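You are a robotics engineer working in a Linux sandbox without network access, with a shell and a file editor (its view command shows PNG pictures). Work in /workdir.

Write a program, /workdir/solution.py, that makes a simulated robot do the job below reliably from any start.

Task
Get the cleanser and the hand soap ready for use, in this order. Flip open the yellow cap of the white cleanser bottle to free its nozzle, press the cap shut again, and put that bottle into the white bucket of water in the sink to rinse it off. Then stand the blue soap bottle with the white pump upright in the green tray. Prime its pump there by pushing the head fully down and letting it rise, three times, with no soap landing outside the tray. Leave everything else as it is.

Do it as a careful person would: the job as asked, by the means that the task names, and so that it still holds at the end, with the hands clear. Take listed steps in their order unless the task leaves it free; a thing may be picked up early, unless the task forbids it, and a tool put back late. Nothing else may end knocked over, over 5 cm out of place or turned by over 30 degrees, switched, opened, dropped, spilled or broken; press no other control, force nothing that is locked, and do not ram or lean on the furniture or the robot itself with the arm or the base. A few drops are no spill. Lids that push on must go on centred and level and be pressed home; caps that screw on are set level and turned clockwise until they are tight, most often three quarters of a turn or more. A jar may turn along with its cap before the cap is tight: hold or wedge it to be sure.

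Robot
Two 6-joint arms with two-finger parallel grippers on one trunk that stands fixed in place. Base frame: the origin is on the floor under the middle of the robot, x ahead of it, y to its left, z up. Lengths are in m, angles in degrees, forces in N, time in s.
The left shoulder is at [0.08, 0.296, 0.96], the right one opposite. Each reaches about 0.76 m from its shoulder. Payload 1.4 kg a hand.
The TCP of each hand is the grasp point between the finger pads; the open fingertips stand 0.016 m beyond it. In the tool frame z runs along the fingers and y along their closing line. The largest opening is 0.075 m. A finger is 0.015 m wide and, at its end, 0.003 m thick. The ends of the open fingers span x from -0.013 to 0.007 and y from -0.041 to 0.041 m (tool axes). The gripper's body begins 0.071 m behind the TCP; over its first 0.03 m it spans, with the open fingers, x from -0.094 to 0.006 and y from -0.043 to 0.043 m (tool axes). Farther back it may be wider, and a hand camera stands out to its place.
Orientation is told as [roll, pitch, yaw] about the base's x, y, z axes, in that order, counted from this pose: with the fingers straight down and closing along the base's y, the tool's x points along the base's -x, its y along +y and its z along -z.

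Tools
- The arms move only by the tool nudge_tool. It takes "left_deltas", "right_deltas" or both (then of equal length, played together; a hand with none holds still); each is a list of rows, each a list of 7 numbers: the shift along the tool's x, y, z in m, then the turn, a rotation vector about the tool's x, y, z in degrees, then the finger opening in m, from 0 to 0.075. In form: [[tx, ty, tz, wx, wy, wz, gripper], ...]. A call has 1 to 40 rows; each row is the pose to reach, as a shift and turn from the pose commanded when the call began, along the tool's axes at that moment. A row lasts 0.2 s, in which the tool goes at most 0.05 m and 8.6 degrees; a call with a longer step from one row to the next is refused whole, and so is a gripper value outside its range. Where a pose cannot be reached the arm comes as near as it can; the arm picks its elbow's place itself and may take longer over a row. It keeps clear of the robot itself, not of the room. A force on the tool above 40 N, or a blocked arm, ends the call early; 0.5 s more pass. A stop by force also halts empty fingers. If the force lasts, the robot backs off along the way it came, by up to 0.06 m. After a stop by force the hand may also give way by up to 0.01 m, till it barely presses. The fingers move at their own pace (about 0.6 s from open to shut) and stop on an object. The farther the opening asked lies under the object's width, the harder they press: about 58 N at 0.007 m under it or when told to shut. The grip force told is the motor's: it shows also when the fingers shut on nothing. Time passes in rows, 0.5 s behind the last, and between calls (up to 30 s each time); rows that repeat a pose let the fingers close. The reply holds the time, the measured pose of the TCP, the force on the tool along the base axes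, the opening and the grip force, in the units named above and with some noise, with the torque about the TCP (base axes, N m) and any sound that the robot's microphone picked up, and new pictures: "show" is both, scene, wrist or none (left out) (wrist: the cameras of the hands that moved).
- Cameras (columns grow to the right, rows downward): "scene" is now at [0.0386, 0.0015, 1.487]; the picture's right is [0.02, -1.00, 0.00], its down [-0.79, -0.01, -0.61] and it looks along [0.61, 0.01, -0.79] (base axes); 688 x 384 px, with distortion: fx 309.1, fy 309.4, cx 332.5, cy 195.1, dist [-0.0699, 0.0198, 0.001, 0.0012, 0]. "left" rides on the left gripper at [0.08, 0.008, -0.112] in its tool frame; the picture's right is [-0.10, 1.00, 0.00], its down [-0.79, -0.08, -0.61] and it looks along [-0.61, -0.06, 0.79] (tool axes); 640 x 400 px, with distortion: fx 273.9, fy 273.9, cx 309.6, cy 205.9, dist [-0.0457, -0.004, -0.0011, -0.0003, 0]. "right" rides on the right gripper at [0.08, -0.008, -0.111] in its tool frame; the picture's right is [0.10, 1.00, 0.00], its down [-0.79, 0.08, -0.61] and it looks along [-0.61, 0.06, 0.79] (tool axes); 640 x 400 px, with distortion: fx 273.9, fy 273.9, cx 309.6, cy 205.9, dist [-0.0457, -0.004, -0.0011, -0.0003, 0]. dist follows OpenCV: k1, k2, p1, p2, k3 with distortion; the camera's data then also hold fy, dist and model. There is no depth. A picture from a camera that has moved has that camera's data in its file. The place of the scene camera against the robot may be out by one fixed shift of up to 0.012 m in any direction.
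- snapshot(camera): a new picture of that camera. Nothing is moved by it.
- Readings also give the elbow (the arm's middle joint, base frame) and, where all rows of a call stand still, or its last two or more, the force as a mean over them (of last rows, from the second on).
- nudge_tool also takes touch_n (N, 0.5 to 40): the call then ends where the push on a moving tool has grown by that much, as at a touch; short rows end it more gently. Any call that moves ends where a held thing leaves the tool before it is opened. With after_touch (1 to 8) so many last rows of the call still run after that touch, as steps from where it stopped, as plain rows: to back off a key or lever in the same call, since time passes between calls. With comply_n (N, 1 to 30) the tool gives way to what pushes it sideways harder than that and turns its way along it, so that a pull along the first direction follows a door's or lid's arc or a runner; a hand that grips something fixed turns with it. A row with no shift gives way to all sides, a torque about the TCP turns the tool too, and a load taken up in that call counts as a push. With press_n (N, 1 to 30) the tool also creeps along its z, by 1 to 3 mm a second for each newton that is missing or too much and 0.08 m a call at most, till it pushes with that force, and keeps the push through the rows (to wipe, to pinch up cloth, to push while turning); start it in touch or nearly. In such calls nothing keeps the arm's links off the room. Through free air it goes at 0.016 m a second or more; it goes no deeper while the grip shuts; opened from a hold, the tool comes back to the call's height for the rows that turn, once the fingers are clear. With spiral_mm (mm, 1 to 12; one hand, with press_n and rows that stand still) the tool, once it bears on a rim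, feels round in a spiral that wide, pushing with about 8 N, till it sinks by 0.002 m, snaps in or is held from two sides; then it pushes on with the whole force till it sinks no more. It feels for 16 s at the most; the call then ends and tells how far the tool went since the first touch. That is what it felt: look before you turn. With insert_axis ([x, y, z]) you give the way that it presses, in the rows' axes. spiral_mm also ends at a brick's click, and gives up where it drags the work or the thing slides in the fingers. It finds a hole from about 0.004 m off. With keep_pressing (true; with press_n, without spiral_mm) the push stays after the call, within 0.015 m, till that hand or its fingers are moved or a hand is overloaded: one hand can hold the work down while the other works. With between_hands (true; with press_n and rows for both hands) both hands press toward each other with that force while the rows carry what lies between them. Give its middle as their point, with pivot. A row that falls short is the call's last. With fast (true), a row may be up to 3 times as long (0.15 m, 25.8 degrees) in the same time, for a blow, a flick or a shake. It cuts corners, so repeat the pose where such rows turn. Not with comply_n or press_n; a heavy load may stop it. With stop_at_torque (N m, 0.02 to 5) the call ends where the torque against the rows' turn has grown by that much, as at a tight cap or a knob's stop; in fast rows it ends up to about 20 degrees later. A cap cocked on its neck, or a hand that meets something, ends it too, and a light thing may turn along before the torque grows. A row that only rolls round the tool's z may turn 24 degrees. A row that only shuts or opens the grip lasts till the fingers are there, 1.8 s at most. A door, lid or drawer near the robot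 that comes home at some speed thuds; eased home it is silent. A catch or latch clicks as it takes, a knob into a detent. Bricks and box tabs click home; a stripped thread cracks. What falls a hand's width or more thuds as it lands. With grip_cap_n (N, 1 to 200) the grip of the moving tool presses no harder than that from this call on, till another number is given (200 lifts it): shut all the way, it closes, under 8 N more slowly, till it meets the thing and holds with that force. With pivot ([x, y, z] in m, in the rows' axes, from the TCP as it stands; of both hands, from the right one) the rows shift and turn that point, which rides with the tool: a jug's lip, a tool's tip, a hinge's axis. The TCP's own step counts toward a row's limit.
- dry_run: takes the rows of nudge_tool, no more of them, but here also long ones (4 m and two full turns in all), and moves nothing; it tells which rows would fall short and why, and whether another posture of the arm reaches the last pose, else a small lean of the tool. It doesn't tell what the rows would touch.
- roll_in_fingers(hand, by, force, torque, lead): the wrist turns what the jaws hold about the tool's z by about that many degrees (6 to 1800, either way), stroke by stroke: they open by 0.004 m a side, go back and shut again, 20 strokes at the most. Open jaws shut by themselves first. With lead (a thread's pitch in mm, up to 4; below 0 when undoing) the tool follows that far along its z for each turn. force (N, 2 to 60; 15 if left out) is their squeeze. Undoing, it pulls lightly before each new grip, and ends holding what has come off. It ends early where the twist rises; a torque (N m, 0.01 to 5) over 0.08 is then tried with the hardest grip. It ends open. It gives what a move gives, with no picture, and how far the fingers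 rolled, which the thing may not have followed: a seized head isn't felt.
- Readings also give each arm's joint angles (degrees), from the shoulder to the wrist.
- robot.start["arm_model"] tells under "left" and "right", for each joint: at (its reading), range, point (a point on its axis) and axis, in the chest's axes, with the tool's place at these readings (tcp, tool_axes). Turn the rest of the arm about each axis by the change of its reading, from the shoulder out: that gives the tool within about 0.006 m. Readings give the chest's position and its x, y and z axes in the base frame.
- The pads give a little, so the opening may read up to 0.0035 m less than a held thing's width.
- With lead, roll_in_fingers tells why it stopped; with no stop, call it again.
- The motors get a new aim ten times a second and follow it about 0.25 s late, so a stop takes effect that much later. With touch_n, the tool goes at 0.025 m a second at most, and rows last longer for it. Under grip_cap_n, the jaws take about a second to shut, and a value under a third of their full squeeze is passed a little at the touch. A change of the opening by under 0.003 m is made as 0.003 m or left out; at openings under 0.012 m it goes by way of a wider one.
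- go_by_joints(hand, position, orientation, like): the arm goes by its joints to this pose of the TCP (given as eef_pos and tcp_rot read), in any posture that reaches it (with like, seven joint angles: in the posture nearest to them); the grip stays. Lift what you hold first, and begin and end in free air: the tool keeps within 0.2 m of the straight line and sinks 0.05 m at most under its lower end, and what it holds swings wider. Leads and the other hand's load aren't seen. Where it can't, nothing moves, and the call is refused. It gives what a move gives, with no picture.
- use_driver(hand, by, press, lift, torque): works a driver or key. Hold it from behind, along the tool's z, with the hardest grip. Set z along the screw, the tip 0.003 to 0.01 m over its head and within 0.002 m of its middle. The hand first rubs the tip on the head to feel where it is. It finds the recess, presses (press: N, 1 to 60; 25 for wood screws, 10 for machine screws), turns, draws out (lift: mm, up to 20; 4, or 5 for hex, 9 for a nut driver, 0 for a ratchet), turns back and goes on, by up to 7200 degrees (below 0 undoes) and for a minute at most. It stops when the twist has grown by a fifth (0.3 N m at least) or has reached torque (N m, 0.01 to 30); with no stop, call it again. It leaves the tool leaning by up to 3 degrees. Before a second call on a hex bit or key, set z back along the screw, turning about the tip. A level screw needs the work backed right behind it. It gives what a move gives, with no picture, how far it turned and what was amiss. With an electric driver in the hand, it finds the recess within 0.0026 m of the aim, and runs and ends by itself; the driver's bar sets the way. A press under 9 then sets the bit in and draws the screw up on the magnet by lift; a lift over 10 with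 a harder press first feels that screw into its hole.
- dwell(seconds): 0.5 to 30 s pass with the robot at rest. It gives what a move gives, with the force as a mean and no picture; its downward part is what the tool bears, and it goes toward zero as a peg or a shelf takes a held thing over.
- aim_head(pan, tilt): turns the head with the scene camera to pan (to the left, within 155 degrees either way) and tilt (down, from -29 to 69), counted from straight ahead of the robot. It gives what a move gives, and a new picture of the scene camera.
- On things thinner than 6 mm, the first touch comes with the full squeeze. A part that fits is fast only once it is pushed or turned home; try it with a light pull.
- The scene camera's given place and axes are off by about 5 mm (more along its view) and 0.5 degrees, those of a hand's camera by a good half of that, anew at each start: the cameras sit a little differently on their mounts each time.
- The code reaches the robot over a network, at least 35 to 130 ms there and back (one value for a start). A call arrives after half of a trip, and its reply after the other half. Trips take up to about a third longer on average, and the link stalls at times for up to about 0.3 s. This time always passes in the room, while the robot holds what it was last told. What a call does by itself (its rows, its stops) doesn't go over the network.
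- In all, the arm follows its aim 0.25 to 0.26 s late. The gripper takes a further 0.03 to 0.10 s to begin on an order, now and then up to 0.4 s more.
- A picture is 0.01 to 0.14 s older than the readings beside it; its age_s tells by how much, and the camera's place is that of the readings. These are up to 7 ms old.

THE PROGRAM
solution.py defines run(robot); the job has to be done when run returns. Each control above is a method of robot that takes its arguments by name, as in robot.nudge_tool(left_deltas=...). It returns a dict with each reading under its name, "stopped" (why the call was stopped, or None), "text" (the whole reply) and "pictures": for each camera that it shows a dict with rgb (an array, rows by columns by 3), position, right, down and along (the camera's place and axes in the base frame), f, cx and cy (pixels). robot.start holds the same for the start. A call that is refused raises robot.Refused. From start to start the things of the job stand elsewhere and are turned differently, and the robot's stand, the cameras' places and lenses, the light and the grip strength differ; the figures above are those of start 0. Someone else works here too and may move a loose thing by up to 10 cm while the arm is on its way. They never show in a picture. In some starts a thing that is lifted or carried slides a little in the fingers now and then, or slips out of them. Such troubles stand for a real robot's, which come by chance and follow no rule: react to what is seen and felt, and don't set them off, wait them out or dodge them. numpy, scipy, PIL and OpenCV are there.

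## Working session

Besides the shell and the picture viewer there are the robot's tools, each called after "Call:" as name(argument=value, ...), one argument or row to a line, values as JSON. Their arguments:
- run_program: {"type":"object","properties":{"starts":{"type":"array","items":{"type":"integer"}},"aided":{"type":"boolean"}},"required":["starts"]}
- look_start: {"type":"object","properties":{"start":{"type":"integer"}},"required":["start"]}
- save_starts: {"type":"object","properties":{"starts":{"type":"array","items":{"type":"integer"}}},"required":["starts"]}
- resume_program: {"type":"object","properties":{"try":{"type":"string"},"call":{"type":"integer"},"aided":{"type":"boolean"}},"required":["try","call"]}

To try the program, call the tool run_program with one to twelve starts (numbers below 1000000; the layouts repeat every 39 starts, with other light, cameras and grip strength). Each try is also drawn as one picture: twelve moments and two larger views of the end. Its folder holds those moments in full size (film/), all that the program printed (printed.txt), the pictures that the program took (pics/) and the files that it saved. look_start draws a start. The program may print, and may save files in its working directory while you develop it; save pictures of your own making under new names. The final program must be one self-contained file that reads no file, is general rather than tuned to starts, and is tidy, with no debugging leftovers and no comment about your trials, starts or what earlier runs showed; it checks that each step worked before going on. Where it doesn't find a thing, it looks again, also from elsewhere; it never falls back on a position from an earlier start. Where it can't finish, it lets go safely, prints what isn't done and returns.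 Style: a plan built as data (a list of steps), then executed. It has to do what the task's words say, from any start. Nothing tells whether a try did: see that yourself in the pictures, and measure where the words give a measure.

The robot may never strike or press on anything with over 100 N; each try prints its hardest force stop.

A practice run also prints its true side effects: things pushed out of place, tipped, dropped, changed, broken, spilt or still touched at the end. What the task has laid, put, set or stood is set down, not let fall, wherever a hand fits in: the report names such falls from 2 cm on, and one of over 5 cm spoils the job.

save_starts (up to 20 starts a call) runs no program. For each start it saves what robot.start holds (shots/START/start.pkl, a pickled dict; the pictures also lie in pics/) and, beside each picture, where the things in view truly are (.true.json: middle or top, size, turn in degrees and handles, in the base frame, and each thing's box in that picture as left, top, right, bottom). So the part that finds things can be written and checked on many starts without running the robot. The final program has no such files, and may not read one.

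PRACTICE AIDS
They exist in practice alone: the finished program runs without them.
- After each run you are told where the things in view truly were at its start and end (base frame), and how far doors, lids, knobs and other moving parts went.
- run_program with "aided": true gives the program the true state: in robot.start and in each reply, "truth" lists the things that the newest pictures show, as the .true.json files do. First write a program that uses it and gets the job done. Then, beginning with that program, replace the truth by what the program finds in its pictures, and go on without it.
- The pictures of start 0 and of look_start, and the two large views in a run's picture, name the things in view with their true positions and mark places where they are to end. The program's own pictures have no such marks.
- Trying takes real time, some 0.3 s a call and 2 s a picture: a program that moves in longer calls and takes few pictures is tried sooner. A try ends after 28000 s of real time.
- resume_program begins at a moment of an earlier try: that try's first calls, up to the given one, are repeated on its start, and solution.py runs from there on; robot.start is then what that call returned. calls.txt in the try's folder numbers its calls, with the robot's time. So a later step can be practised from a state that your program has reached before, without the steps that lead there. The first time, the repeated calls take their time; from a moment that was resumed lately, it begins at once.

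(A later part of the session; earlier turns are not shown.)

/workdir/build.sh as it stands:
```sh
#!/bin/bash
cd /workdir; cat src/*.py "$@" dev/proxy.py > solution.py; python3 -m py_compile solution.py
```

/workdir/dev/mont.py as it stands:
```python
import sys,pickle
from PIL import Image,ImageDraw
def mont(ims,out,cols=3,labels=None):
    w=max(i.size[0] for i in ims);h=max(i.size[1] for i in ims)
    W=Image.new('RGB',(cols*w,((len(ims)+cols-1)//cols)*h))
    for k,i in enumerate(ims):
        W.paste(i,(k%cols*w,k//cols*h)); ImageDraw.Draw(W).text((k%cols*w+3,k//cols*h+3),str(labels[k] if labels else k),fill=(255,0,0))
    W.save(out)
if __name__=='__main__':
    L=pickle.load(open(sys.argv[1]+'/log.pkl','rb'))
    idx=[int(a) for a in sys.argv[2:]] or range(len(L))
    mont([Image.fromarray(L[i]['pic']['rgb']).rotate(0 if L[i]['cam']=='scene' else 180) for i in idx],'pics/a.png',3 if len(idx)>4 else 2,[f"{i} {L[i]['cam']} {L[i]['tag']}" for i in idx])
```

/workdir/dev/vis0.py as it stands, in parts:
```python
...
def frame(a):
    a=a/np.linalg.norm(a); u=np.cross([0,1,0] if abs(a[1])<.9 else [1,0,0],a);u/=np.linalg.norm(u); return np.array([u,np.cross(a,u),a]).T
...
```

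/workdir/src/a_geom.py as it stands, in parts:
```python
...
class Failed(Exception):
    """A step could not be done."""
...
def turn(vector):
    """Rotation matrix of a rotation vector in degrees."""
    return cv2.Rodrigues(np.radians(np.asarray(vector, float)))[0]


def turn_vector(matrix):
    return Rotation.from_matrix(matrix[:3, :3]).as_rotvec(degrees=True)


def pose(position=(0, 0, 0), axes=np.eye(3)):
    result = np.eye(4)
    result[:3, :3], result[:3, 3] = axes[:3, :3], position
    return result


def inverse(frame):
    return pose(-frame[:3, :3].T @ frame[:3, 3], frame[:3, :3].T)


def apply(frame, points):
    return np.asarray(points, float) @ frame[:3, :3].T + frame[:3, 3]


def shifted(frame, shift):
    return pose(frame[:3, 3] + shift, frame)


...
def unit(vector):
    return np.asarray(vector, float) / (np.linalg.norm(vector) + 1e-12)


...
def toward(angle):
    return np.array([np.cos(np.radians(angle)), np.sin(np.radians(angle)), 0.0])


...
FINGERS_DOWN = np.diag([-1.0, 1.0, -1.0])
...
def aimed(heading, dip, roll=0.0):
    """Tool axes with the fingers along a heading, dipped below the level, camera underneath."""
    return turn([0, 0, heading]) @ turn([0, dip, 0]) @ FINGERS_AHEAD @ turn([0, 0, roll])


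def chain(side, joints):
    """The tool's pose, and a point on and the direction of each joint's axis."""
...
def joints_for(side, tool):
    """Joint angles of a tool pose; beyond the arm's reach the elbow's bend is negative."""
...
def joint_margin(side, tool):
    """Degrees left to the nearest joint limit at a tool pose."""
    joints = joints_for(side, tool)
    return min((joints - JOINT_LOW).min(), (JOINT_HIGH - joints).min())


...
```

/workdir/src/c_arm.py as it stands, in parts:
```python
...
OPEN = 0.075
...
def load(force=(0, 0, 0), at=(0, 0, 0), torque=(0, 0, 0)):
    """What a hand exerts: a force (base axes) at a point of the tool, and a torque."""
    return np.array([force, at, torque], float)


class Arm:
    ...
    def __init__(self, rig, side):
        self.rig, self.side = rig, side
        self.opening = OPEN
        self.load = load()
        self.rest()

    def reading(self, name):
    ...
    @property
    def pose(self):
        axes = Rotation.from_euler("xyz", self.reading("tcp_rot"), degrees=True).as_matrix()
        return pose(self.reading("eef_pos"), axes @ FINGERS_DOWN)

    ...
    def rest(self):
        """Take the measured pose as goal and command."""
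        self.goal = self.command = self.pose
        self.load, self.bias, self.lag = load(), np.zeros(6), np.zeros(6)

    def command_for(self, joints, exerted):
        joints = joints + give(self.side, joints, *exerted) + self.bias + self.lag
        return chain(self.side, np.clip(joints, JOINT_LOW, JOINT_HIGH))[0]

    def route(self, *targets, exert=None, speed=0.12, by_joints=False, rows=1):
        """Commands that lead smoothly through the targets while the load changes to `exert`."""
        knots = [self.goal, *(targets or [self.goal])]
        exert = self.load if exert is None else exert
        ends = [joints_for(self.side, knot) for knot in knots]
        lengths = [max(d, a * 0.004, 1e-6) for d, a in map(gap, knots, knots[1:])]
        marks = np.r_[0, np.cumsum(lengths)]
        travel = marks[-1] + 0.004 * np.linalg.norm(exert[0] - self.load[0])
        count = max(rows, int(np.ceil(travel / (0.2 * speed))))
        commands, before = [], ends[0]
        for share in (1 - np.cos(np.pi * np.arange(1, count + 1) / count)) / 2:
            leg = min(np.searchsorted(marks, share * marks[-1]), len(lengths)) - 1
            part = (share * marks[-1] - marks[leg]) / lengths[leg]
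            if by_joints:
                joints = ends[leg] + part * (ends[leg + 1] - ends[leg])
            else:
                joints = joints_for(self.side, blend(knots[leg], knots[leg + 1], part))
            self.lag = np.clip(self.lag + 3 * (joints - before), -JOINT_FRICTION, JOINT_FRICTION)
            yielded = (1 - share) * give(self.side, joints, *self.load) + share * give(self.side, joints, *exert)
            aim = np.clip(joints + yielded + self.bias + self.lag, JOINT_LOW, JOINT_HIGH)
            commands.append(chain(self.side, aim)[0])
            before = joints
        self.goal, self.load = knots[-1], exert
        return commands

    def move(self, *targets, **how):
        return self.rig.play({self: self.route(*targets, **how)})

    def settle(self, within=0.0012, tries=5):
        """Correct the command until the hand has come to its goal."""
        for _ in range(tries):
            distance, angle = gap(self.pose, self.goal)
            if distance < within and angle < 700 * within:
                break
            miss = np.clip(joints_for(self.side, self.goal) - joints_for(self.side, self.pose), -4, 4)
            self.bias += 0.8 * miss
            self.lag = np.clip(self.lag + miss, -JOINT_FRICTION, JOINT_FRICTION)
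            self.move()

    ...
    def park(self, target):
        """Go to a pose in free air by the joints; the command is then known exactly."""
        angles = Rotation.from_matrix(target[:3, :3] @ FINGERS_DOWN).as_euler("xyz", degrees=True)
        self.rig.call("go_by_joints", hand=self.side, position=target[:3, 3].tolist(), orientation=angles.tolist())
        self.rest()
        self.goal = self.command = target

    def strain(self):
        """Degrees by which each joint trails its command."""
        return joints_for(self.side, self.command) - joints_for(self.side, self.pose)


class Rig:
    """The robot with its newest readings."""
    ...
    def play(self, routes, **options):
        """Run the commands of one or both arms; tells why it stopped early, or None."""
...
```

View /workdir/pics/a.png

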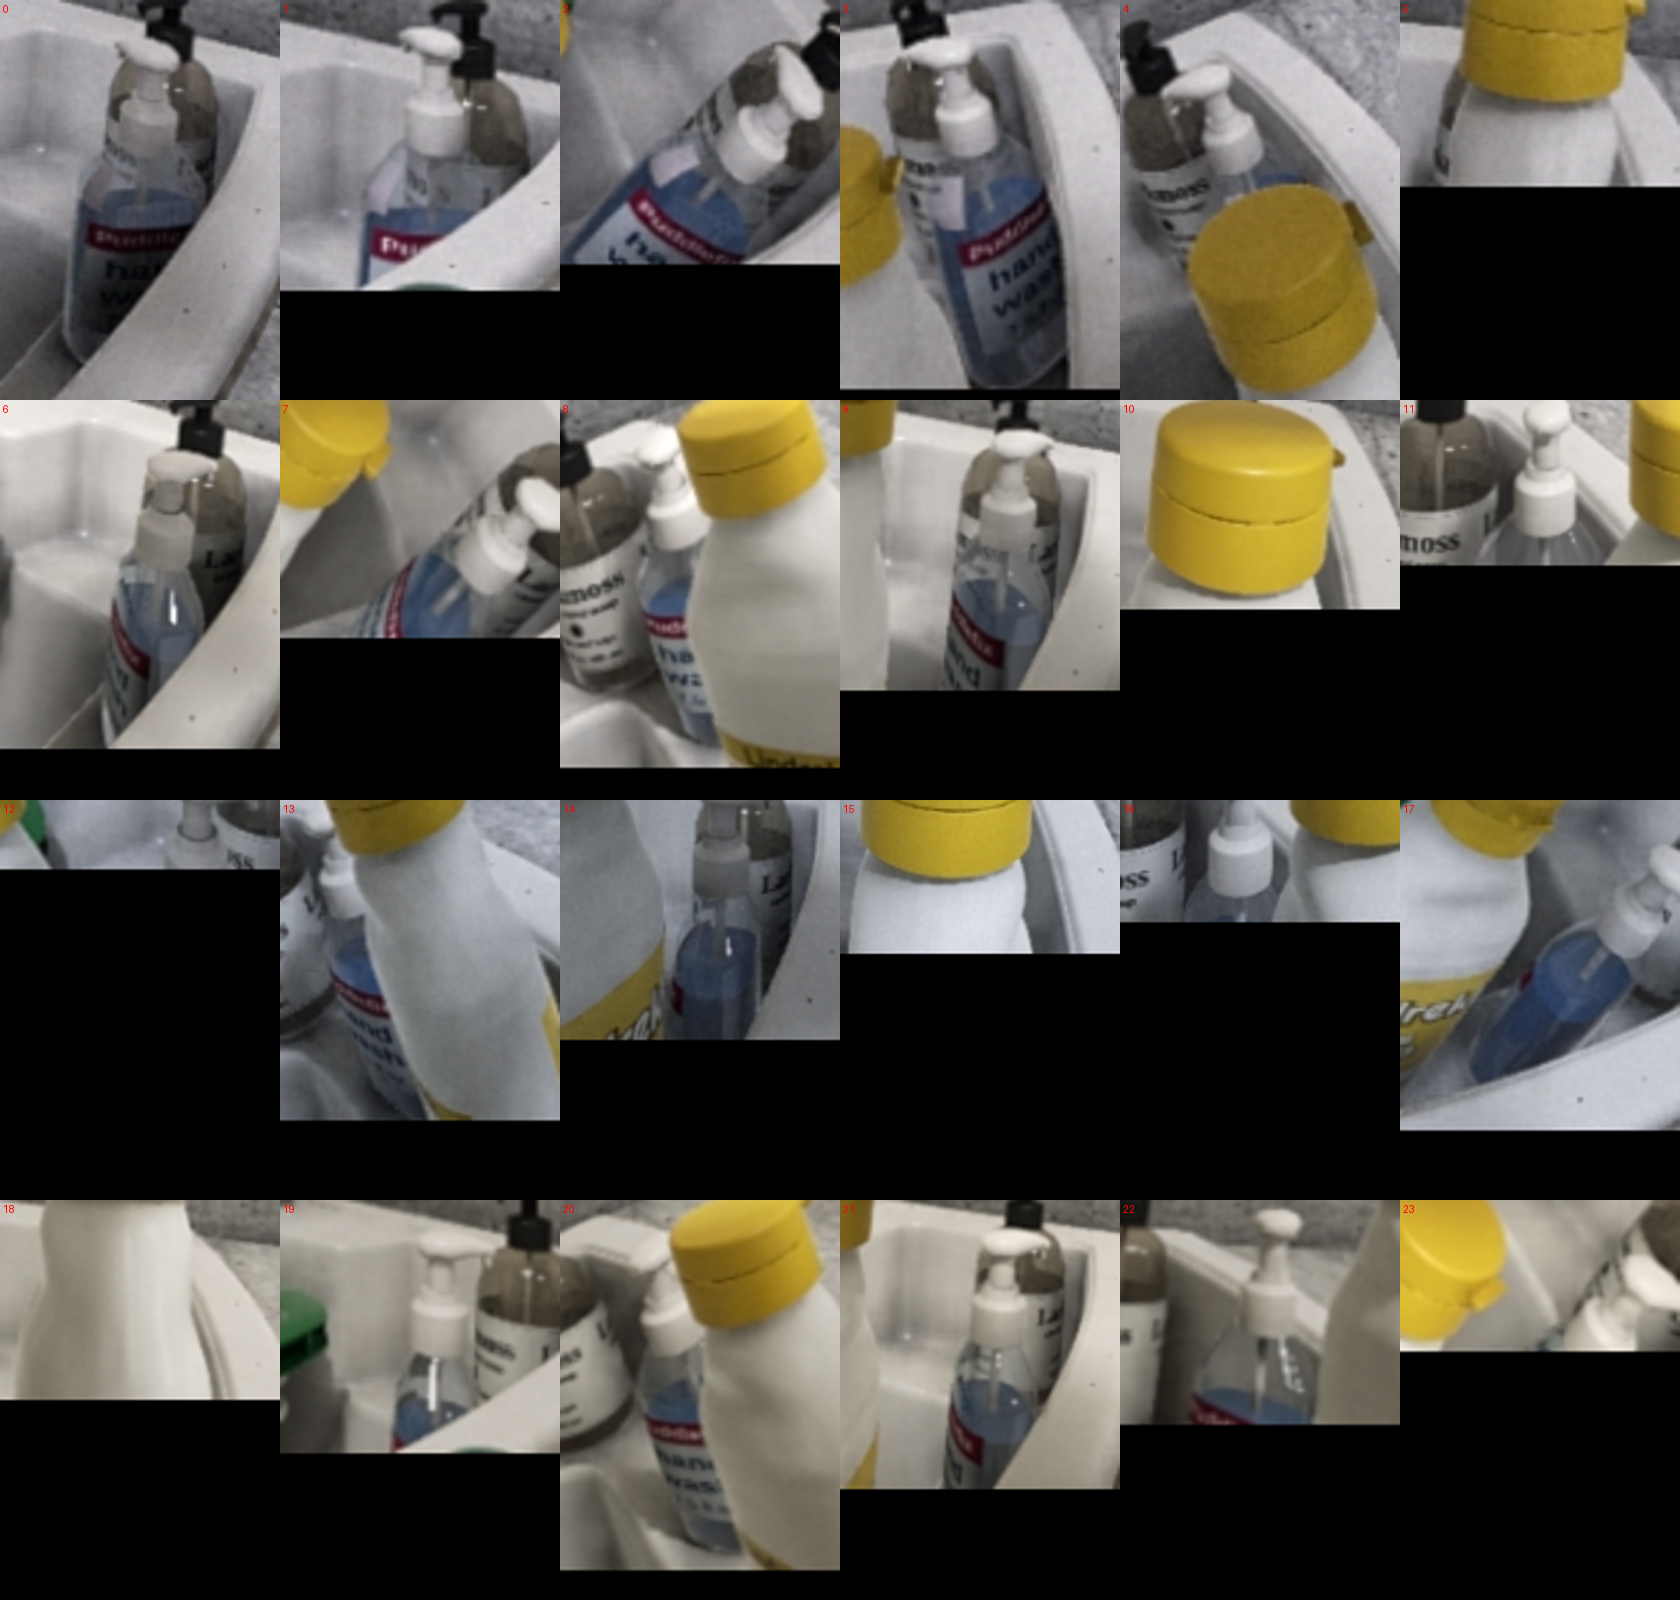

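```bash
cd /workdir && cat > src/b_see.py <<'E'

# ------------------------------------------------------------------ seeing

def camera_frame(picture):
    axes = np.array([picture["right"], picture["down"], picture["along"]], float).T
    return pose(picture["position"], Rotation.from_matrix(axes).as_matrix())


class View:
    """A white-balanced picture with its camera."""

    def __init__(self, picture):
        rgb = np.asarray(picture["rgb"], np.float32)
        grey = rgb.mean(2)
        bright = (grey >= np.median(grey)) & (rgb.max(2) < 250)
        self.rgb = rgb / np.median(rgb[bright] / grey[bright][:, None], 0) if bright.any() else rgb
        self.grey = self.rgb.mean(2)
        self.frame, self.focal = camera_frame(picture), picture["f"]
        self.matrix = np.array([[self.focal, 0, picture["cx"]], [0, picture.get("fy", self.focal), picture["cy"]],
                                [0, 0, 1]])
        self.lens = np.array(picture.get("dist", np.zeros(5)), float)
        self.joints = None

    @property
    def place(self):
        return self.frame[:3, 3]

    def project(self, points):
        local = apply(inverse(self.frame), points)
        x, y = np.moveaxis(np.clip(local[..., :2] / np.maximum(local[..., 2:], 1e-3), -1.6, 1.6), -1, 0)
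        (k1, k2, p1, p2, k3), r2 = self.lens, x * x + y * y
        scale = 1 + r2 * (k1 + r2 * (k2 + r2 * k3)) + 2 * (p1 * y + p2 * x)
        bent = np.stack([x * scale + p2 * r2, y * scale + p1 * r2], -1)
        return bent * self.matrix.diagonal()[:2] + self.matrix[:2, 2]

    def sights(self, pixels):
        """Directions through pixels in the camera's own axes, at unit depth."""
        flat = cv2.undistortPoints(np.array(pixels, float).reshape(-1, 1, 2), self.matrix, self.lens)
        return np.c_[flat.reshape(-1, 2), np.ones(len(flat))]

    def on_level(self, pixels, height):
        rays = self.sights(pixels) @ self.frame[:3, :3].T
        return self.place + rays * ((height - self.place[2]) / np.minimum(rays[:, 2:], -1e-3))

    def sample(self, image, points):
        """The image's values where the points are seen; 0 outside the picture."""
        return ndi.map_coordinates(image, np.moveaxis(self.project(points), -1, 0)[::-1], order=1)

    def colour(self, name):
        smooth = cv2.GaussianBlur(self.rgb, (0, 0), 0.8)
        (r, g, b), top = np.moveaxis(smooth, 2, 0), smooth.max(2)
        if name == "yellow":
            return (np.minimum(r, g) - b > 0.3 * top + 4) & (r > 0.9 * g)
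        if name == "blue":
            return (b - r > 0.2 * top + 3) & (b - g > 0.08 * top) & (g > r)
        if name == "deep green":
            return g - np.maximum(r, b) > 0.33 * top + 2
        return (g - r > 0.1 * top + 2) & (g > b - 2) & (g - b < 0.3 * top)


def blobs(mask, least):
    """The mask's patches of at least so many pixels, largest first."""
    labels, _ = ndi.label(ndi.binary_closing(mask, iterations=2))
    areas = np.bincount(labels.ravel())[1:]
    return [labels == i + 1 for i in np.argsort(-areas) if areas[i] >= least]


def pixels_of(mask):
    return np.argwhere(mask)[:, ::-1].astype(float)


def ring(radius, height=0.0, count=48):
    angles = np.arange(count) * 2 * np.pi / count
    return np.c_[radius * np.cos(angles), radius * np.sin(angles), np.full(count, height)]


def outline(image, patch):
    """Points on the edge of a bright patch, finer than a pixel."""
    middle = pixels_of(patch).mean(0)
    reach = np.arange(0, 1.3 * np.sqrt(patch.sum()) + 8, 0.25)
    spokes = ring(1, count=72)[:, :2]
    grid = np.moveaxis(middle + spokes[:, None] * reach[:, None], -1, 0)[::-1]
    inside = ndi.map_coordinates(patch.astype(np.float32), grid, order=1) > 0.5
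    points = []
    for spoke, covered, values in zip(spokes, inside, ndi.map_coordinates(image, grid, order=1)):
        last = np.flatnonzero(covered).max(initial=0)
        if 12 <= last < len(reach) - 18:
            high, low = values[last - 12:last - 4].mean(), values[last + 10:last + 18].mean()
            if high - low > 8:
                shares = np.clip(2 * (values[last - 12:last + 12] - low) / (high - low) - 0.5, 0, 1)
                points.append(middle + spoke * (reach[last - 12] + 0.25 * shares.sum() + 0.2))
    return np.array(points).reshape(-1, 2)


# ---------------------------------------------------------------- cleanser

LEDGE, CLEANSER_HEIGHT = 0.828, 0.215
CAP_RADIUS, CAP_HEIGHT, LID_HEIGHT = 0.0197, 0.023, 0.010
# The cap's frame lies in the middle of its top, with x towards the lid's tab.
CAP = np.vstack([ring(CAP_RADIUS), ring(CAP_RADIUS, -CAP_HEIGHT)])
HINGE = np.array([-0.020, 0.0, -0.008])


def fit_cap(view, patch, axes=np.eye(3)):
    """Where the cap's top is if this yellow patch is the cap, and the misfit in m."""
    edge = outline(view.rgb[..., :2].min(2) - view.rgb[..., 2], patch)
    if len(edge) < 40:
        return view.place, np.inf
    edge, spokes = view.sights(edge)[:, :2], ring(1, count=180)[:, :2].T
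    distance = 0.034 * view.focal / np.sqrt(patch.sum())
    shape = CAP @ axes[:3, :3].T @ view.frame[:3, :3]

    def misfit(top):
        points = shape + top / 1000
        return view.focal * (edge @ spokes - (points[:, :2] / points[:, 2:] @ spokes).max(0)).max(1)

    start = np.r_[edge.mean(0), 1] * distance - shape.mean(0)
    fit = least_squares(misfit, 1000 * start, loss="soft_l1", f_scale=0.4, max_nfev=40)
    return apply(view.frame, fit.x / 1000), np.percentile(abs(fit.fun), 65) * fit.x[2] / 1000 / view.focal


def see_cap(view, near=None, within=0.15, axes=np.eye(3)):
    """The top of the shut cap in a hand camera's view, or None."""
    fits = [fit_cap(view, patch, axes) for patch in blobs(view.colour("yellow"), 250)[:4]]
    fits = [(misfit, top) for top, misfit in fits
            if misfit < 0.0007 and (near is None or np.linalg.norm(top - near) < within)]
    return min(fits, key=lambda fit: fit[0])[1] if fits else None


# ------------------------------------------------------------- calibration

def matched_sights(views, fingers):
    """Room features that two views share: the views' numbers and the directions in each."""
    sift, matcher, features, pairs = cv2.SIFT_create(700, contrastThreshold=0.02), cv2.BFMatcher(), [], []
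    room = (~ndi.binary_dilation(fingers, iterations=8)).astype(np.uint8)
    for view in views:
        spots, looks = sift.detectAndCompute(np.clip(view.grey, 0, 255).astype(np.uint8), room)
        features.append((view.sights([spot.pt for spot in spots]), looks))
    for i, j in combinations(range(len(views)), 2):
        found = [(m.queryIdx, m.trainIdx) for m, n in matcher.knnMatch(features[i][1], features[j][1], k=2)
                 if m.distance < 0.7 * n.distance]
        if len(found) >= 15:
            a, b = (features[k][0][index] for k, index in zip((i, j), np.transpose(found)))
            agree = cv2.findEssentialMat(a[:, :2], b[:, :2], np.eye(3), cv2.RANSAC, 0.999, 0.003)[1]
            pairs += [(i, j, a[k], b[k]) for k in np.flatnonzero(agree)]
    if len(pairs) < 100:
        raise Failed("the hand camera sees too little of the room")
    return map(np.array, zip(*pairs))


def fit_hand(side, views, mount, fingers):
    """The joints' offsets and the camera's mount that make the views agree with each other."""
    first, second, a, b = matched_sights(views, fingers)
    caps = [(k, apply(inverse(view.frame), top)) for k, view in enumerate(views)
            for top in [see_cap(view)] if top is not None]
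    usual = np.r_[0, 0.8, -0.8, 2, 0, 0, np.zeros(6 + 6 * len(views))]
    spread = np.r_[0.01, 0.7, 0.7, 2, 2, 2, [0.003] * 3, [0.25] * 3, ([0.0007] * 3 + [0.1] * 3) * len(views)]

    def unpack(scaled):
        offsets, *nudges = (usual + spread * scaled).reshape(-1, 6)
        seat, *play = [pose(nudge[:3], turn(nudge[3:])) for nudge in nudges]
        frames = [chain(side, view.joints + offsets)[0] @ mount @ seat @ p for view, p in zip(views, play)]
        return offsets, mount @ seat, np.array(frames)

    def misfit(scaled, leeway):
        frames = unpack(scaled)[2]
        u, v = (np.einsum("nij,nj->ni", frames[k, :3, :3], sight) for k, sight in ((first, a), (second, b)))
        step = frames[first, :3, 3] - frames[second, :3, 3]
        across_u, across_v = np.cross(step, u), np.cross(step, v)
        apart = views[0].focal * (across_u * v).sum(1) / np.sqrt((across_u ** 2 + across_v ** 2).sum(1))
        heights = np.array([apply(frames[k], top)[2] - LEDGE - CLEANSER_HEIGHT for k, top in caps])
        return np.r_[leeway * np.arctan(np.r_[apart / 0.4, heights / 0.002] / leeway), scaled]

    scaled = np.zeros(len(usual))
    for leeway in (10, 1.5):
        scaled = least_squares(misfit, scaled, args=(leeway,), max_nfev=10, ftol=1e-4).x
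    return unpack(scaled)

E
sed -i '1i from itertools import combinations, product\n' src/a_geom.py
cat > dev/all.py <<'E'
import glob as _g,pickle,sys,time
exec(''.join(open(f).read() for f in sorted(_g.glob('/workdir/src/*.py'))))
from mont import mont,Image
np.set_printoptions(precision=3,suppress=True,linewidth=200)
def rd(s):
    return pose(s['right_eef_pos'],Rotation.from_euler('xyz',s['right_tcp_rot'],degrees=True).as_matrix()@FINGERS_DOWN)
def tr(l,name):
    r={}
    for t in l['truth'] or []:
        if t['name']==name: r.update(t)
    return r
def LOG(p): return pickle.load(open(sorted(_g.glob(f'/workdir/runs/{p}'))[-1]+'/log.pkl','rb'))
E
cat > /tmp/t.py <<'E'
import sys; sys.path[:0]=['dev']
from all import *
rng=np.random.default_rng(0)
for st in (6,12,4,1):
    L=LOG(f'010_start{st}'); c=np.array(tr(L[0],'cream cleanser flip lid')['centre'])+[0,0,.005]
    for k in range(4):
        V=[]
        for i in rng.choice(np.arange(1,23),7 if k else 14,replace=False):
            v=View(L[i]['pic']); T=rd(L[i]['state']); v.joints=joints_for('right',T); v.m=inverse(T)@v.frame; V.append(v)
        g=np.percentile([v.grey for v in V],75,axis=0); fing=g<75
        t=time.time(); off,m,F=fit_hand('right',V,V[0].m,fing); t=time.time()-t
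        for v,f in zip(V,F): v.frame=f
        C=[see_cap(v) for v in V]; n=sum(x is None for x in C); D=np.array([unit(x-v.place) for x,v in zip(C,V) if x is not None]); C=np.array([x for x in C if x is not None])
        A=sum(np.eye(3)-np.outer(d,d) for d in D); tri=np.linalg.solve(A,sum((np.eye(3)-np.outer(d,d))@x for d,x in zip(D,C)))
        print(st,len(V),off.round(2),'sum %.2f'%off[1:4].sum(),((m-V[0].m)[:3,3]*1000).round(1),turn_vector(m@inverse(V[0].m)).round(2),'cap',n,((tri-c)*1000).round(1),'along',(((C-tri)*D).sum(1).mean()*1000).round(1),(C.std(0)*1000).round(1),'%.1fs'%t)
E
python3 /tmp/t.py
```

```text
6 14 [-0.    0.46 -0.02  4.56  1.99  1.96] sum 5.00 [-1.8 -1.4  1.9] [0.29 0.05 0.05] cap 0 [-17.8   8.5  -0.8] along -4.4 [2.  2.1 0.8] 4.6s
6 7 [-0.    0.5   0.15  4.34  2.06  1.92] sum 4.99 [-0.7 -1.4  3. ] [0.19 0.02 0.05] cap 0 [-17.    9.1  -2.9] along -5.0 [1.8 1.7 0.5] 1.2s
6 7 [-0.    0.88 -0.43  4.44  1.92  2.1 ] sum 4.89 [-2.8 -1.4  1.8] [ 0.12 -0.1   0.06] cap 0 [-14.7   9.6   1.6] along -5.5 [1.9 1.1 0.5] 1.2s
6 7 [-0.    0.99  0.01  4.    1.6   1.54] sum 4.99 [ 0.4 -3.6  2.1] [ 0.17 -0.11  0.08] cap 0 [-12.7   4.5  -4.2] along -8.3 [4.6 3.8 0.8] 1.1s
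12 14 [-0.    0.75 -0.96  2.62  1.15 -1.78] sum 2.42 [-3.   4.  -6.5] [-0.   -0.06 -0.09] cap 0 [-6.2  1.7 -1.9] along -3.2 [1.8 1.7 0.6] 5.4s
12 7 [ 0.    0.43 -0.78  2.27  1.61 -1.48] sum 1.92 [-1.3  3.1 -3.2] [-0.07 -0.09 -0.07] cap 0 [-5.7  4.2 -0.9] along -1.3 [2.2 0.6 1. ] 1.3s
12 7 [-0.    0.62 -1.1   2.6   1.56 -1.44] sum 2.12 [-1.7  1.6 -3.2] [ 0.01 -0.19 -0.05] cap 0 [-5.8  3.7 -0.6] along -0.1 [2.1 0.5 0.9] 1.4s
12 7 [-0.    0.52 -0.86  2.29  1.7  -1.21] sum 1.95 [-1.4  3.9 -3.2] [-0.02 -0.07 -0.08] cap 0 [-5.   5.7 -1.7] along -2.7 [1.7 1.  0.8] 1.4s
4 14 [ 0.    0.66 -0.69  1.25 -0.    0.25] sum 1.23 [-0.5  1.6 -1.4] [-0.1   0.02 -0.02] cap 0 [-2.5  1.  -1.7] along -3.5 [2.2 1.6 0.9] 4.5s
4 7 [-0.    0.82 -0.68  1.14  0.32  0.33] sum 1.28 [ 0.1  1.6 -1.6] [-0.23  0.02 -0.02] cap 0 [-2.5  2.7 -2.1] along -4.0 [1.1 1.4 0.8] 1.5s
4 7 [ 0.    0.49 -0.55  1.63  0.03  0.2 ] sum 1.57 [ 0.3  0.4 -2.6] [-0.11 -0.05 -0.  ] cap 0 [-5.   0.1 -2.4] along -3.9 [1.8 1.5 1.3] 1.3s
4 7 [-0.    0.01 -0.48  2.03 -0.41 -0.06] sum 1.56 [-2.1  4.8  0.5] [-0.07  0.1  -0.07] cap 0 [-8.4  0.7 -0.7] along 0.1 [1.7 0.6 1.2] 1.5s
1 14 [ 0.    0.53 -0.59  1.92  0.9   0.01] sum 1.87 [ 0.8  1.8 -5.4] [ 0.18 -0.25 -0.03] cap 0 [-5.6  3.1 -1.5] along -2.8 [1.5 2.  0.5] 4.1s
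1 7 [-0.    0.9  -0.78  1.78  0.99  0.07] sum 1.89 [-0.2  2.1 -6.5] [ 0.31 -0.13 -0.03] cap 0 [-5.4  3.7 -1.8] along -2.1 [1.2 0.8 0.9] 1.5s
1 7 [-0.    0.69 -0.6   1.93  0.74 -0.05] sum 2.01 [-1.5  0.6 -5.6] [ 0.17 -0.13 -0.01] cap 0 [-5.3  0.4 -1.1] along -1.3 [1.4 1.7 0.4] 1.1s
1 7 [-0.    0.54 -0.99  2.21  1.13  0.15] sum 1.75 [ 1.6 -0.4 -0.5] [ 0.06 -0.21  0.01] cap 0 [-5.3  1.8 -0.6] along 0.2 [1.9 1.4 0.8] 1.4s
```

```bash
cd /workdir && sed -i 's/LID_HEIGHT = 0.0197/LID_HEIGHT = 0.020/' src/b_see.py && cat >> dev/all.py <<'E'
def calib(L,idx):
    V=[]
    for i in idx:
        v=View(L[i]['pic']); T=rd(L[i]['state']); v.joints=joints_for('right',T); v.m=inverse(T)@v.frame; V.append(v)
    off,m,F=fit_hand('right',V,V[0].m,np.percentile([v.grey for v in V],75,axis=0)<75)
    for v,f in zip(V,F): v.frame=f
    return V,off,m
def plane(v,o,eu,ev,n,m):
    U,W=np.meshgrid(np.arange(n),np.arange(m)); P=np.array(o)+U[...,None]*np.array(eu)+W[...,None]*np.array(ev)
    uv=v.project(P).astype(np.float32); return np.clip(cv2.remap(v.rgb,uv[...,0],uv[...,1],cv2.INTER_CUBIC),0,255).astype(np.uint8)
E
cat > /tmp/t.py <<'E'
import sys; sys.path[:0]=['dev']
from all import *
L=LOG('010_start4'); V,off,m=calib(L,range(1,23)); c=np.array(tr(L[0],'cream cleanser flip lid')['centre'])+[0,0,.005]
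C=np.mean([see_cap(v) for v in V],0); print(C-c, tr(L[0],'bucket handle'),[tr(l,'bucket handle') for l in L[1:3]])
for v in V: v.frame=shifted(v.frame,c-C)
V=[View(L[0]['pic'])]+V
pickle.dump([v.frame for v in V],open('/tmp/fr4.pkl','wb'))
B=pose([.653,.079,.88],turn([0,0,-84])); ims=[];lab=[]
vis=[(v.sample(np.ones_like(v.grey),apply(B,ring(.15)))>0).mean() for v in V]
for i in sorted(range(23),key=lambda i:-(vis[i]*2+V[i].place[2]))[:6]:
    im=plane(V[i],apply(B,[-.24,.18,0]),B[:3,0]*.0008,-B[:3,1]*.0008,600,450).copy()
    for x in range(-4,5):
        for y in range(-3,4): cv2.circle(im,(int(300+x*62.5),int(225+y*62.5)),1,(255,0,0),-1)
    ims.append(Image.fromarray(im)); lab.append(f'{i} {V[i].place}')
mont(ims,'pics/a.png',3,lab)
E
python3 /tmp/t.py
```

```text
[-0.004 -0.    -0.001] {} [{'name': 'bucket handle', 'centre': [0.667, -0.056, 0.886], 'handles': [[0.671, -0.095, 0.891]], 'moves': 'turns', 'axis': [-0.99, -0.1, 0.0], 'pivot': [0.653, 0.077, 0.867], 'now': -0.0, 'shut_open': [0.0, 164.0]}, {'name': 'bucket handle', 'centre': [0.667, -0.056, 0.886], 'handles': [[0.671, -0.095, 0.891]], 'moves': 'turns', 'axis': [-0.99, -0.1, 0.0], 'pivot': [0.653, 0.077, 0.867], 'now': -0.0, 'shut_open': [0.0, 164.0]}]
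```

View /workdir/pics/a.png

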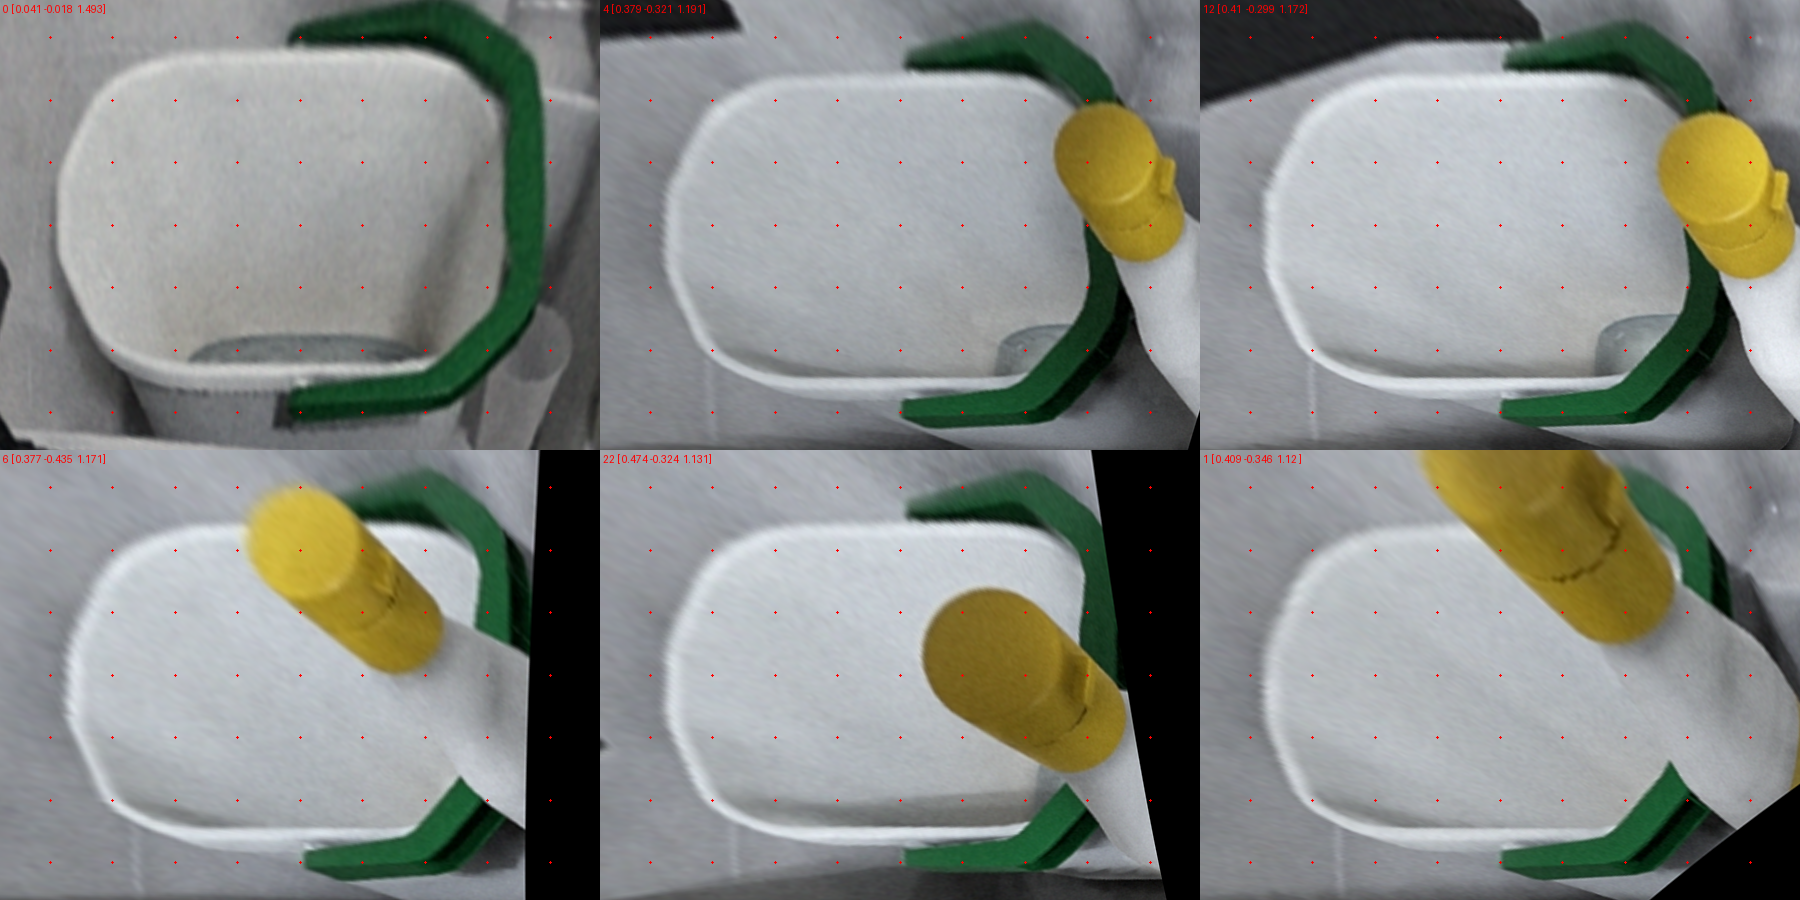

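```bash
cd /workdir && cat > /tmp/t.py <<'E'
import sys; sys.path[:0]=['dev']
from all import *
L=LOG('010_start4'); V=[View(l['pic']) for l in L]
for v,f in zip(V,pickle.load(open('/tmp/fr4.pkl','rb'))): v.frame=f
V[0].frame=shifted(V[0].frame,[-.012,-.001,0])
B=pose([.653,.079,0],turn([0,0,-84]))
X,Y,Z=np.meshgrid(np.arange(-.02,.21,.002),np.arange(-.17,.17,.002),np.arange(.84,.92,.002),indexing='ij'); P=apply(B,np.stack([X,Y,Z],-1))
yes=0;n=0
for k,v in enumerate(V):
    uv=v.project(P); inb=(uv>2).all(-1)&(uv[...,0]<v.grey.shape[1]-2)&(uv[...,1]<v.grey.shape[0]-2)
    occ=np.zeros(v.grey.shape,np.uint8); cv2.fillConvexPoly(occ,cv2.convexHull(v.project(np.vstack([ring(.026,1.046),ring(.045,.97),ring(.045,.83)])+[.544,-.205,0]).astype(np.int32)),1)
    ok=inb&(v.sample(occ.astype(float),P)<.1); w=4 if k==0 else 1
    yes=yes+w*ok*(v.sample(v.colour('deep green').astype(float),P)>.5); n=n+w*ok
M=(yes>=.9*n)&(n>7)
top=np.where(M,Z,0).max(2); bot=np.where(M,Z,9).min(2)
for a in range(-90,91,10):
    s=M&(abs(np.degrees(np.arctan2(Y,X))-a)<1.2); r=np.hypot(X,Y)[s]
    if s.any(): print(a,r.min().round(3),r.max().round(3),Z[s].min().round(3),Z[s].max().round(3),X[s].mean().round(3),Y[s].mean().round(3))
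E
python3 /tmp/t.py; grep -h -o '"name": "bucket handle"[^}]*' shots/*/pics/*scene*.true.json | grep -o '"now": [-0-9.]*' | sort | uniq -c; ls shots/0/pics
```

```text
-90 0.118 0.146 0.84 0.87 0.0 -0.133
-80 0.117 0.159 0.84 0.88 0.024 -0.136
-70 0.121 0.169 0.84 0.89 0.05 -0.138
-60 0.122 0.194 0.84 0.902 0.08 -0.138
-50 0.134 0.21 0.84 0.912 0.113 -0.135
-40 0.15 0.21 0.844 0.912 0.139 -0.116
-30 0.159 0.207 0.854 0.912 0.161 -0.093
-20 0.18 0.195 0.9 0.92 0.178 -0.064
-10 0.168 0.189 0.88 0.92 0.177 -0.031
0 0.164 0.184 0.866 0.92 0.175 0.0
10 0.166 0.187 0.856 0.908 0.175 0.031
20 0.178 0.192 0.848 0.902 0.174 0.063
30 0.188 0.203 0.866 0.886 0.169 0.097
50 0.156 0.163 0.886 0.892 0.102 0.124
60 0.161 0.175 0.872 0.882 0.085 0.146
70 0.167 0.175 0.864 0.868 0.061 0.16
     29 "now": -0.0
000_left.json
000_left.png
000_left.true.json
000_right.json
000_right.png
000_right.true.json
000_scene.json
000_scene.png
000_scene.true.json
```

```bash
cd /workdir && cat > /tmp/t.py <<'E'
import sys; sys.path[:0]=['dev']
from all import *
for st in (4,12,1,6):
    L=LOG(f'010_start{st}'); V,off,m=calib(L,range(1,23,2)); c=np.array(tr(L[0],'cream cleanser flip lid')['centre'])+[0,0,.005]
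    C=np.mean([see_cap(v) for v in V],0); b=tr(L[0],'bucket')
    D=[ndi.gaussian_filter(np.maximum(ndi.distance_transform_edt(k)-ndi.distance_transform_edt(~k),-3),1) for k in (v.colour('deep green') for v in V)]
    def line(p):
        k=np.array([[.005,p[0]],[p[1],p[2]],[.175,p[3]],[.175,0]]); q=np.vstack([np.linspace(a,b_,12,endpoint=False) for a,b_ in zip(k,k[1:])]); q=np.vstack([q,q*[1,-1]])
        return np.c_[q,.867+q[:,0]*.137]
    def f(x): 
        P=apply(pose([b['centre'][0]+x[0]/1e3,b['centre'][1]+x[1]/1e3,x[7]/1e3],turn([0,0,b['yaw']+x[2]/3])),line(np.array([.14,.1,.145,.07])+x[3:7]/1e3))
        return -np.mean([v.sample(d,P).mean() for v,d in zip(V,D)])
    r=minimize(f,np.zeros(8),method='Nelder-Mead',options=dict(initial_simplex=np.vstack([np.zeros(8),5*np.eye(8)]),maxfev=1500)); print(st,(C-c)*1e3,r.x.round(1),r.fun)
E
python3 /tmp/t.py
```

```text
4 [-3.025 -0.393 -0.656] [-3.1  1.9 -2.8  6.5  1.3 -3.1  7.8 -0.5] -0.20419333554745436
12 [-8.407  1.909 -1.041] [-3.8  6.2 -3.4  7.3 -9.1 -2.5  8.6 -0.8] -0.35451447116622464
1 [-5.531  2.074 -0.953] [-4.3  3.6 -6.   6.2 -2.3 -0.7  9.5 -2.7] -0.533653319487292
6 [-23.443   7.176   1.294] [-23.8   9.5  -7.1   8.5   8.   -3.7  -0.2   3.4] 0.261571570322988
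```

```bash
cd /workdir && python3 - <<'E'
import re
s=open('src/c_arm.py').read()
s=s.replace('''        self.opening = OPEN
        self.load = load()
        self.rest()
''','''        self.opening, self.offsets = OPEN, np.zeros(6)
        self.mount = inverse(self.read_pose) @ camera_frame(rig.state["pictures"][side])
        self.rest()
''')
s=s.replace('''    def pose(self):
        axes''','''    def read_pose(self):
        axes''')
s=s.replace('''    @property
    def width(self):''','''    @property
    def joints(self):
        return joints_for(self.side, self.read_pose) + self.offsets

    @property
    def pose(self):
        return chain(self.side, self.joints)[0]

    @property
    def width(self):''')
s=s.replace("self.goal = self.command = self.pose\n","self.goal, self.command = self.pose, self.read_pose\n")
s=s[:s.index("    def command_for")]+s[s.index("    def route"):]
s=s.replace("joints + yielded + self.bias + self.lag,","joints - self.offsets + yielded + self.bias + self.lag,")
s=s.replace("joints_for(self.side, self.goal) - joints_for(self.side, self.pose)","joints_for(self.side, self.goal) - self.joints")
s=s.replace("joints_for(self.side, self.command) - joints_for(self.side, self.pose)","joints_for(self.side, self.command) + self.offsets - self.joints")
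s=s.replace("        self.goal = self.command = target\n","        self.command = target\n")
s=s.replace('''    def strain(self):''','''    def look(self):
        view = View(self.rig.robot.snapshot(camera=self.side)["pictures"][self.side])
        view.joints, view.frame = self.joints - self.offsets, self.pose @ self.mount
        return view

    def strain(self):''')
open('src/c_arm.py','w').write(s)
E
cat > dev/e3.py <<'E'
def survey(rig,c):
    a=rig.right; V=[]
    P=[pose([0.33,-0.30,1.06],aimed(15,35)),pose([0.38,-0.45,1.12],aimed(40,50,30))]
    for h,d,r in((55,55,-20),(10,55,0),(-30,55,25)):
        R=aimed(h,d,r); back=0.06
        while joint_margin('right',pose(c+[0,0,.04]-back*toward(h),R))<8 and d>30: d-=3; back+=.006; R=aimed(h,d,r)
        P.append(pose(c+[0,0,.04]-back*toward(h),R))
    P+=[pose([0.42,-0.06,1.08],aimed(25,70,0)),pose([0.63,0.02,1.0],aimed(25,35,-25)),pose([0.45,0,1.08],aimed(-15,48,-20))]
    for T in P:
        a.move(T,speed=.2,by_joints=True); V.append(a.look()); print(joints_for('right',T).round(),end=' ')
    a.offsets,a.mount,F=fit_hand('right',V,a.mount,np.percentile([v.grey for v in V],75,axis=0)<75)
    a.goal=a.pose
    for v,f in zip(V,F): v.frame=f
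    C=np.array([x for x in (see_cap(v) for v in V[2:5]) if x is not None]); print('\noff',a.offsets.round(2),'cap',((C-c)*1000).round(1).tolist())
    return C.mean(0)
def main(robot):
    rig=Rig(robot); a=rig.right; l=rig.left
    rig.play({k:k.route(shifted(k.pose,[0,0,1.06-k.pose[2,3]])) for k in (a,l)})
    l.park(pose([0.25,0.33,1.06],aimed(0,80)))
    a.park(pose([0.3,-0.45,1.1],aimed(0,50)))
    robot.aim_head(pan=-12,tilt=48)
    c=np.array(robot.T['cream cleanser flip lid']['centre'])+[0,0,.005]
    survey(rig,c)
    for r in (90,60):
        a.move(pose([0.36,0.03,1.2],aimed(75,10,r)),speed=.2,by_joints=True); robot.snapshot(camera='scene')
E
./build.sh dev/e3.py
```

```text
(no output)
```

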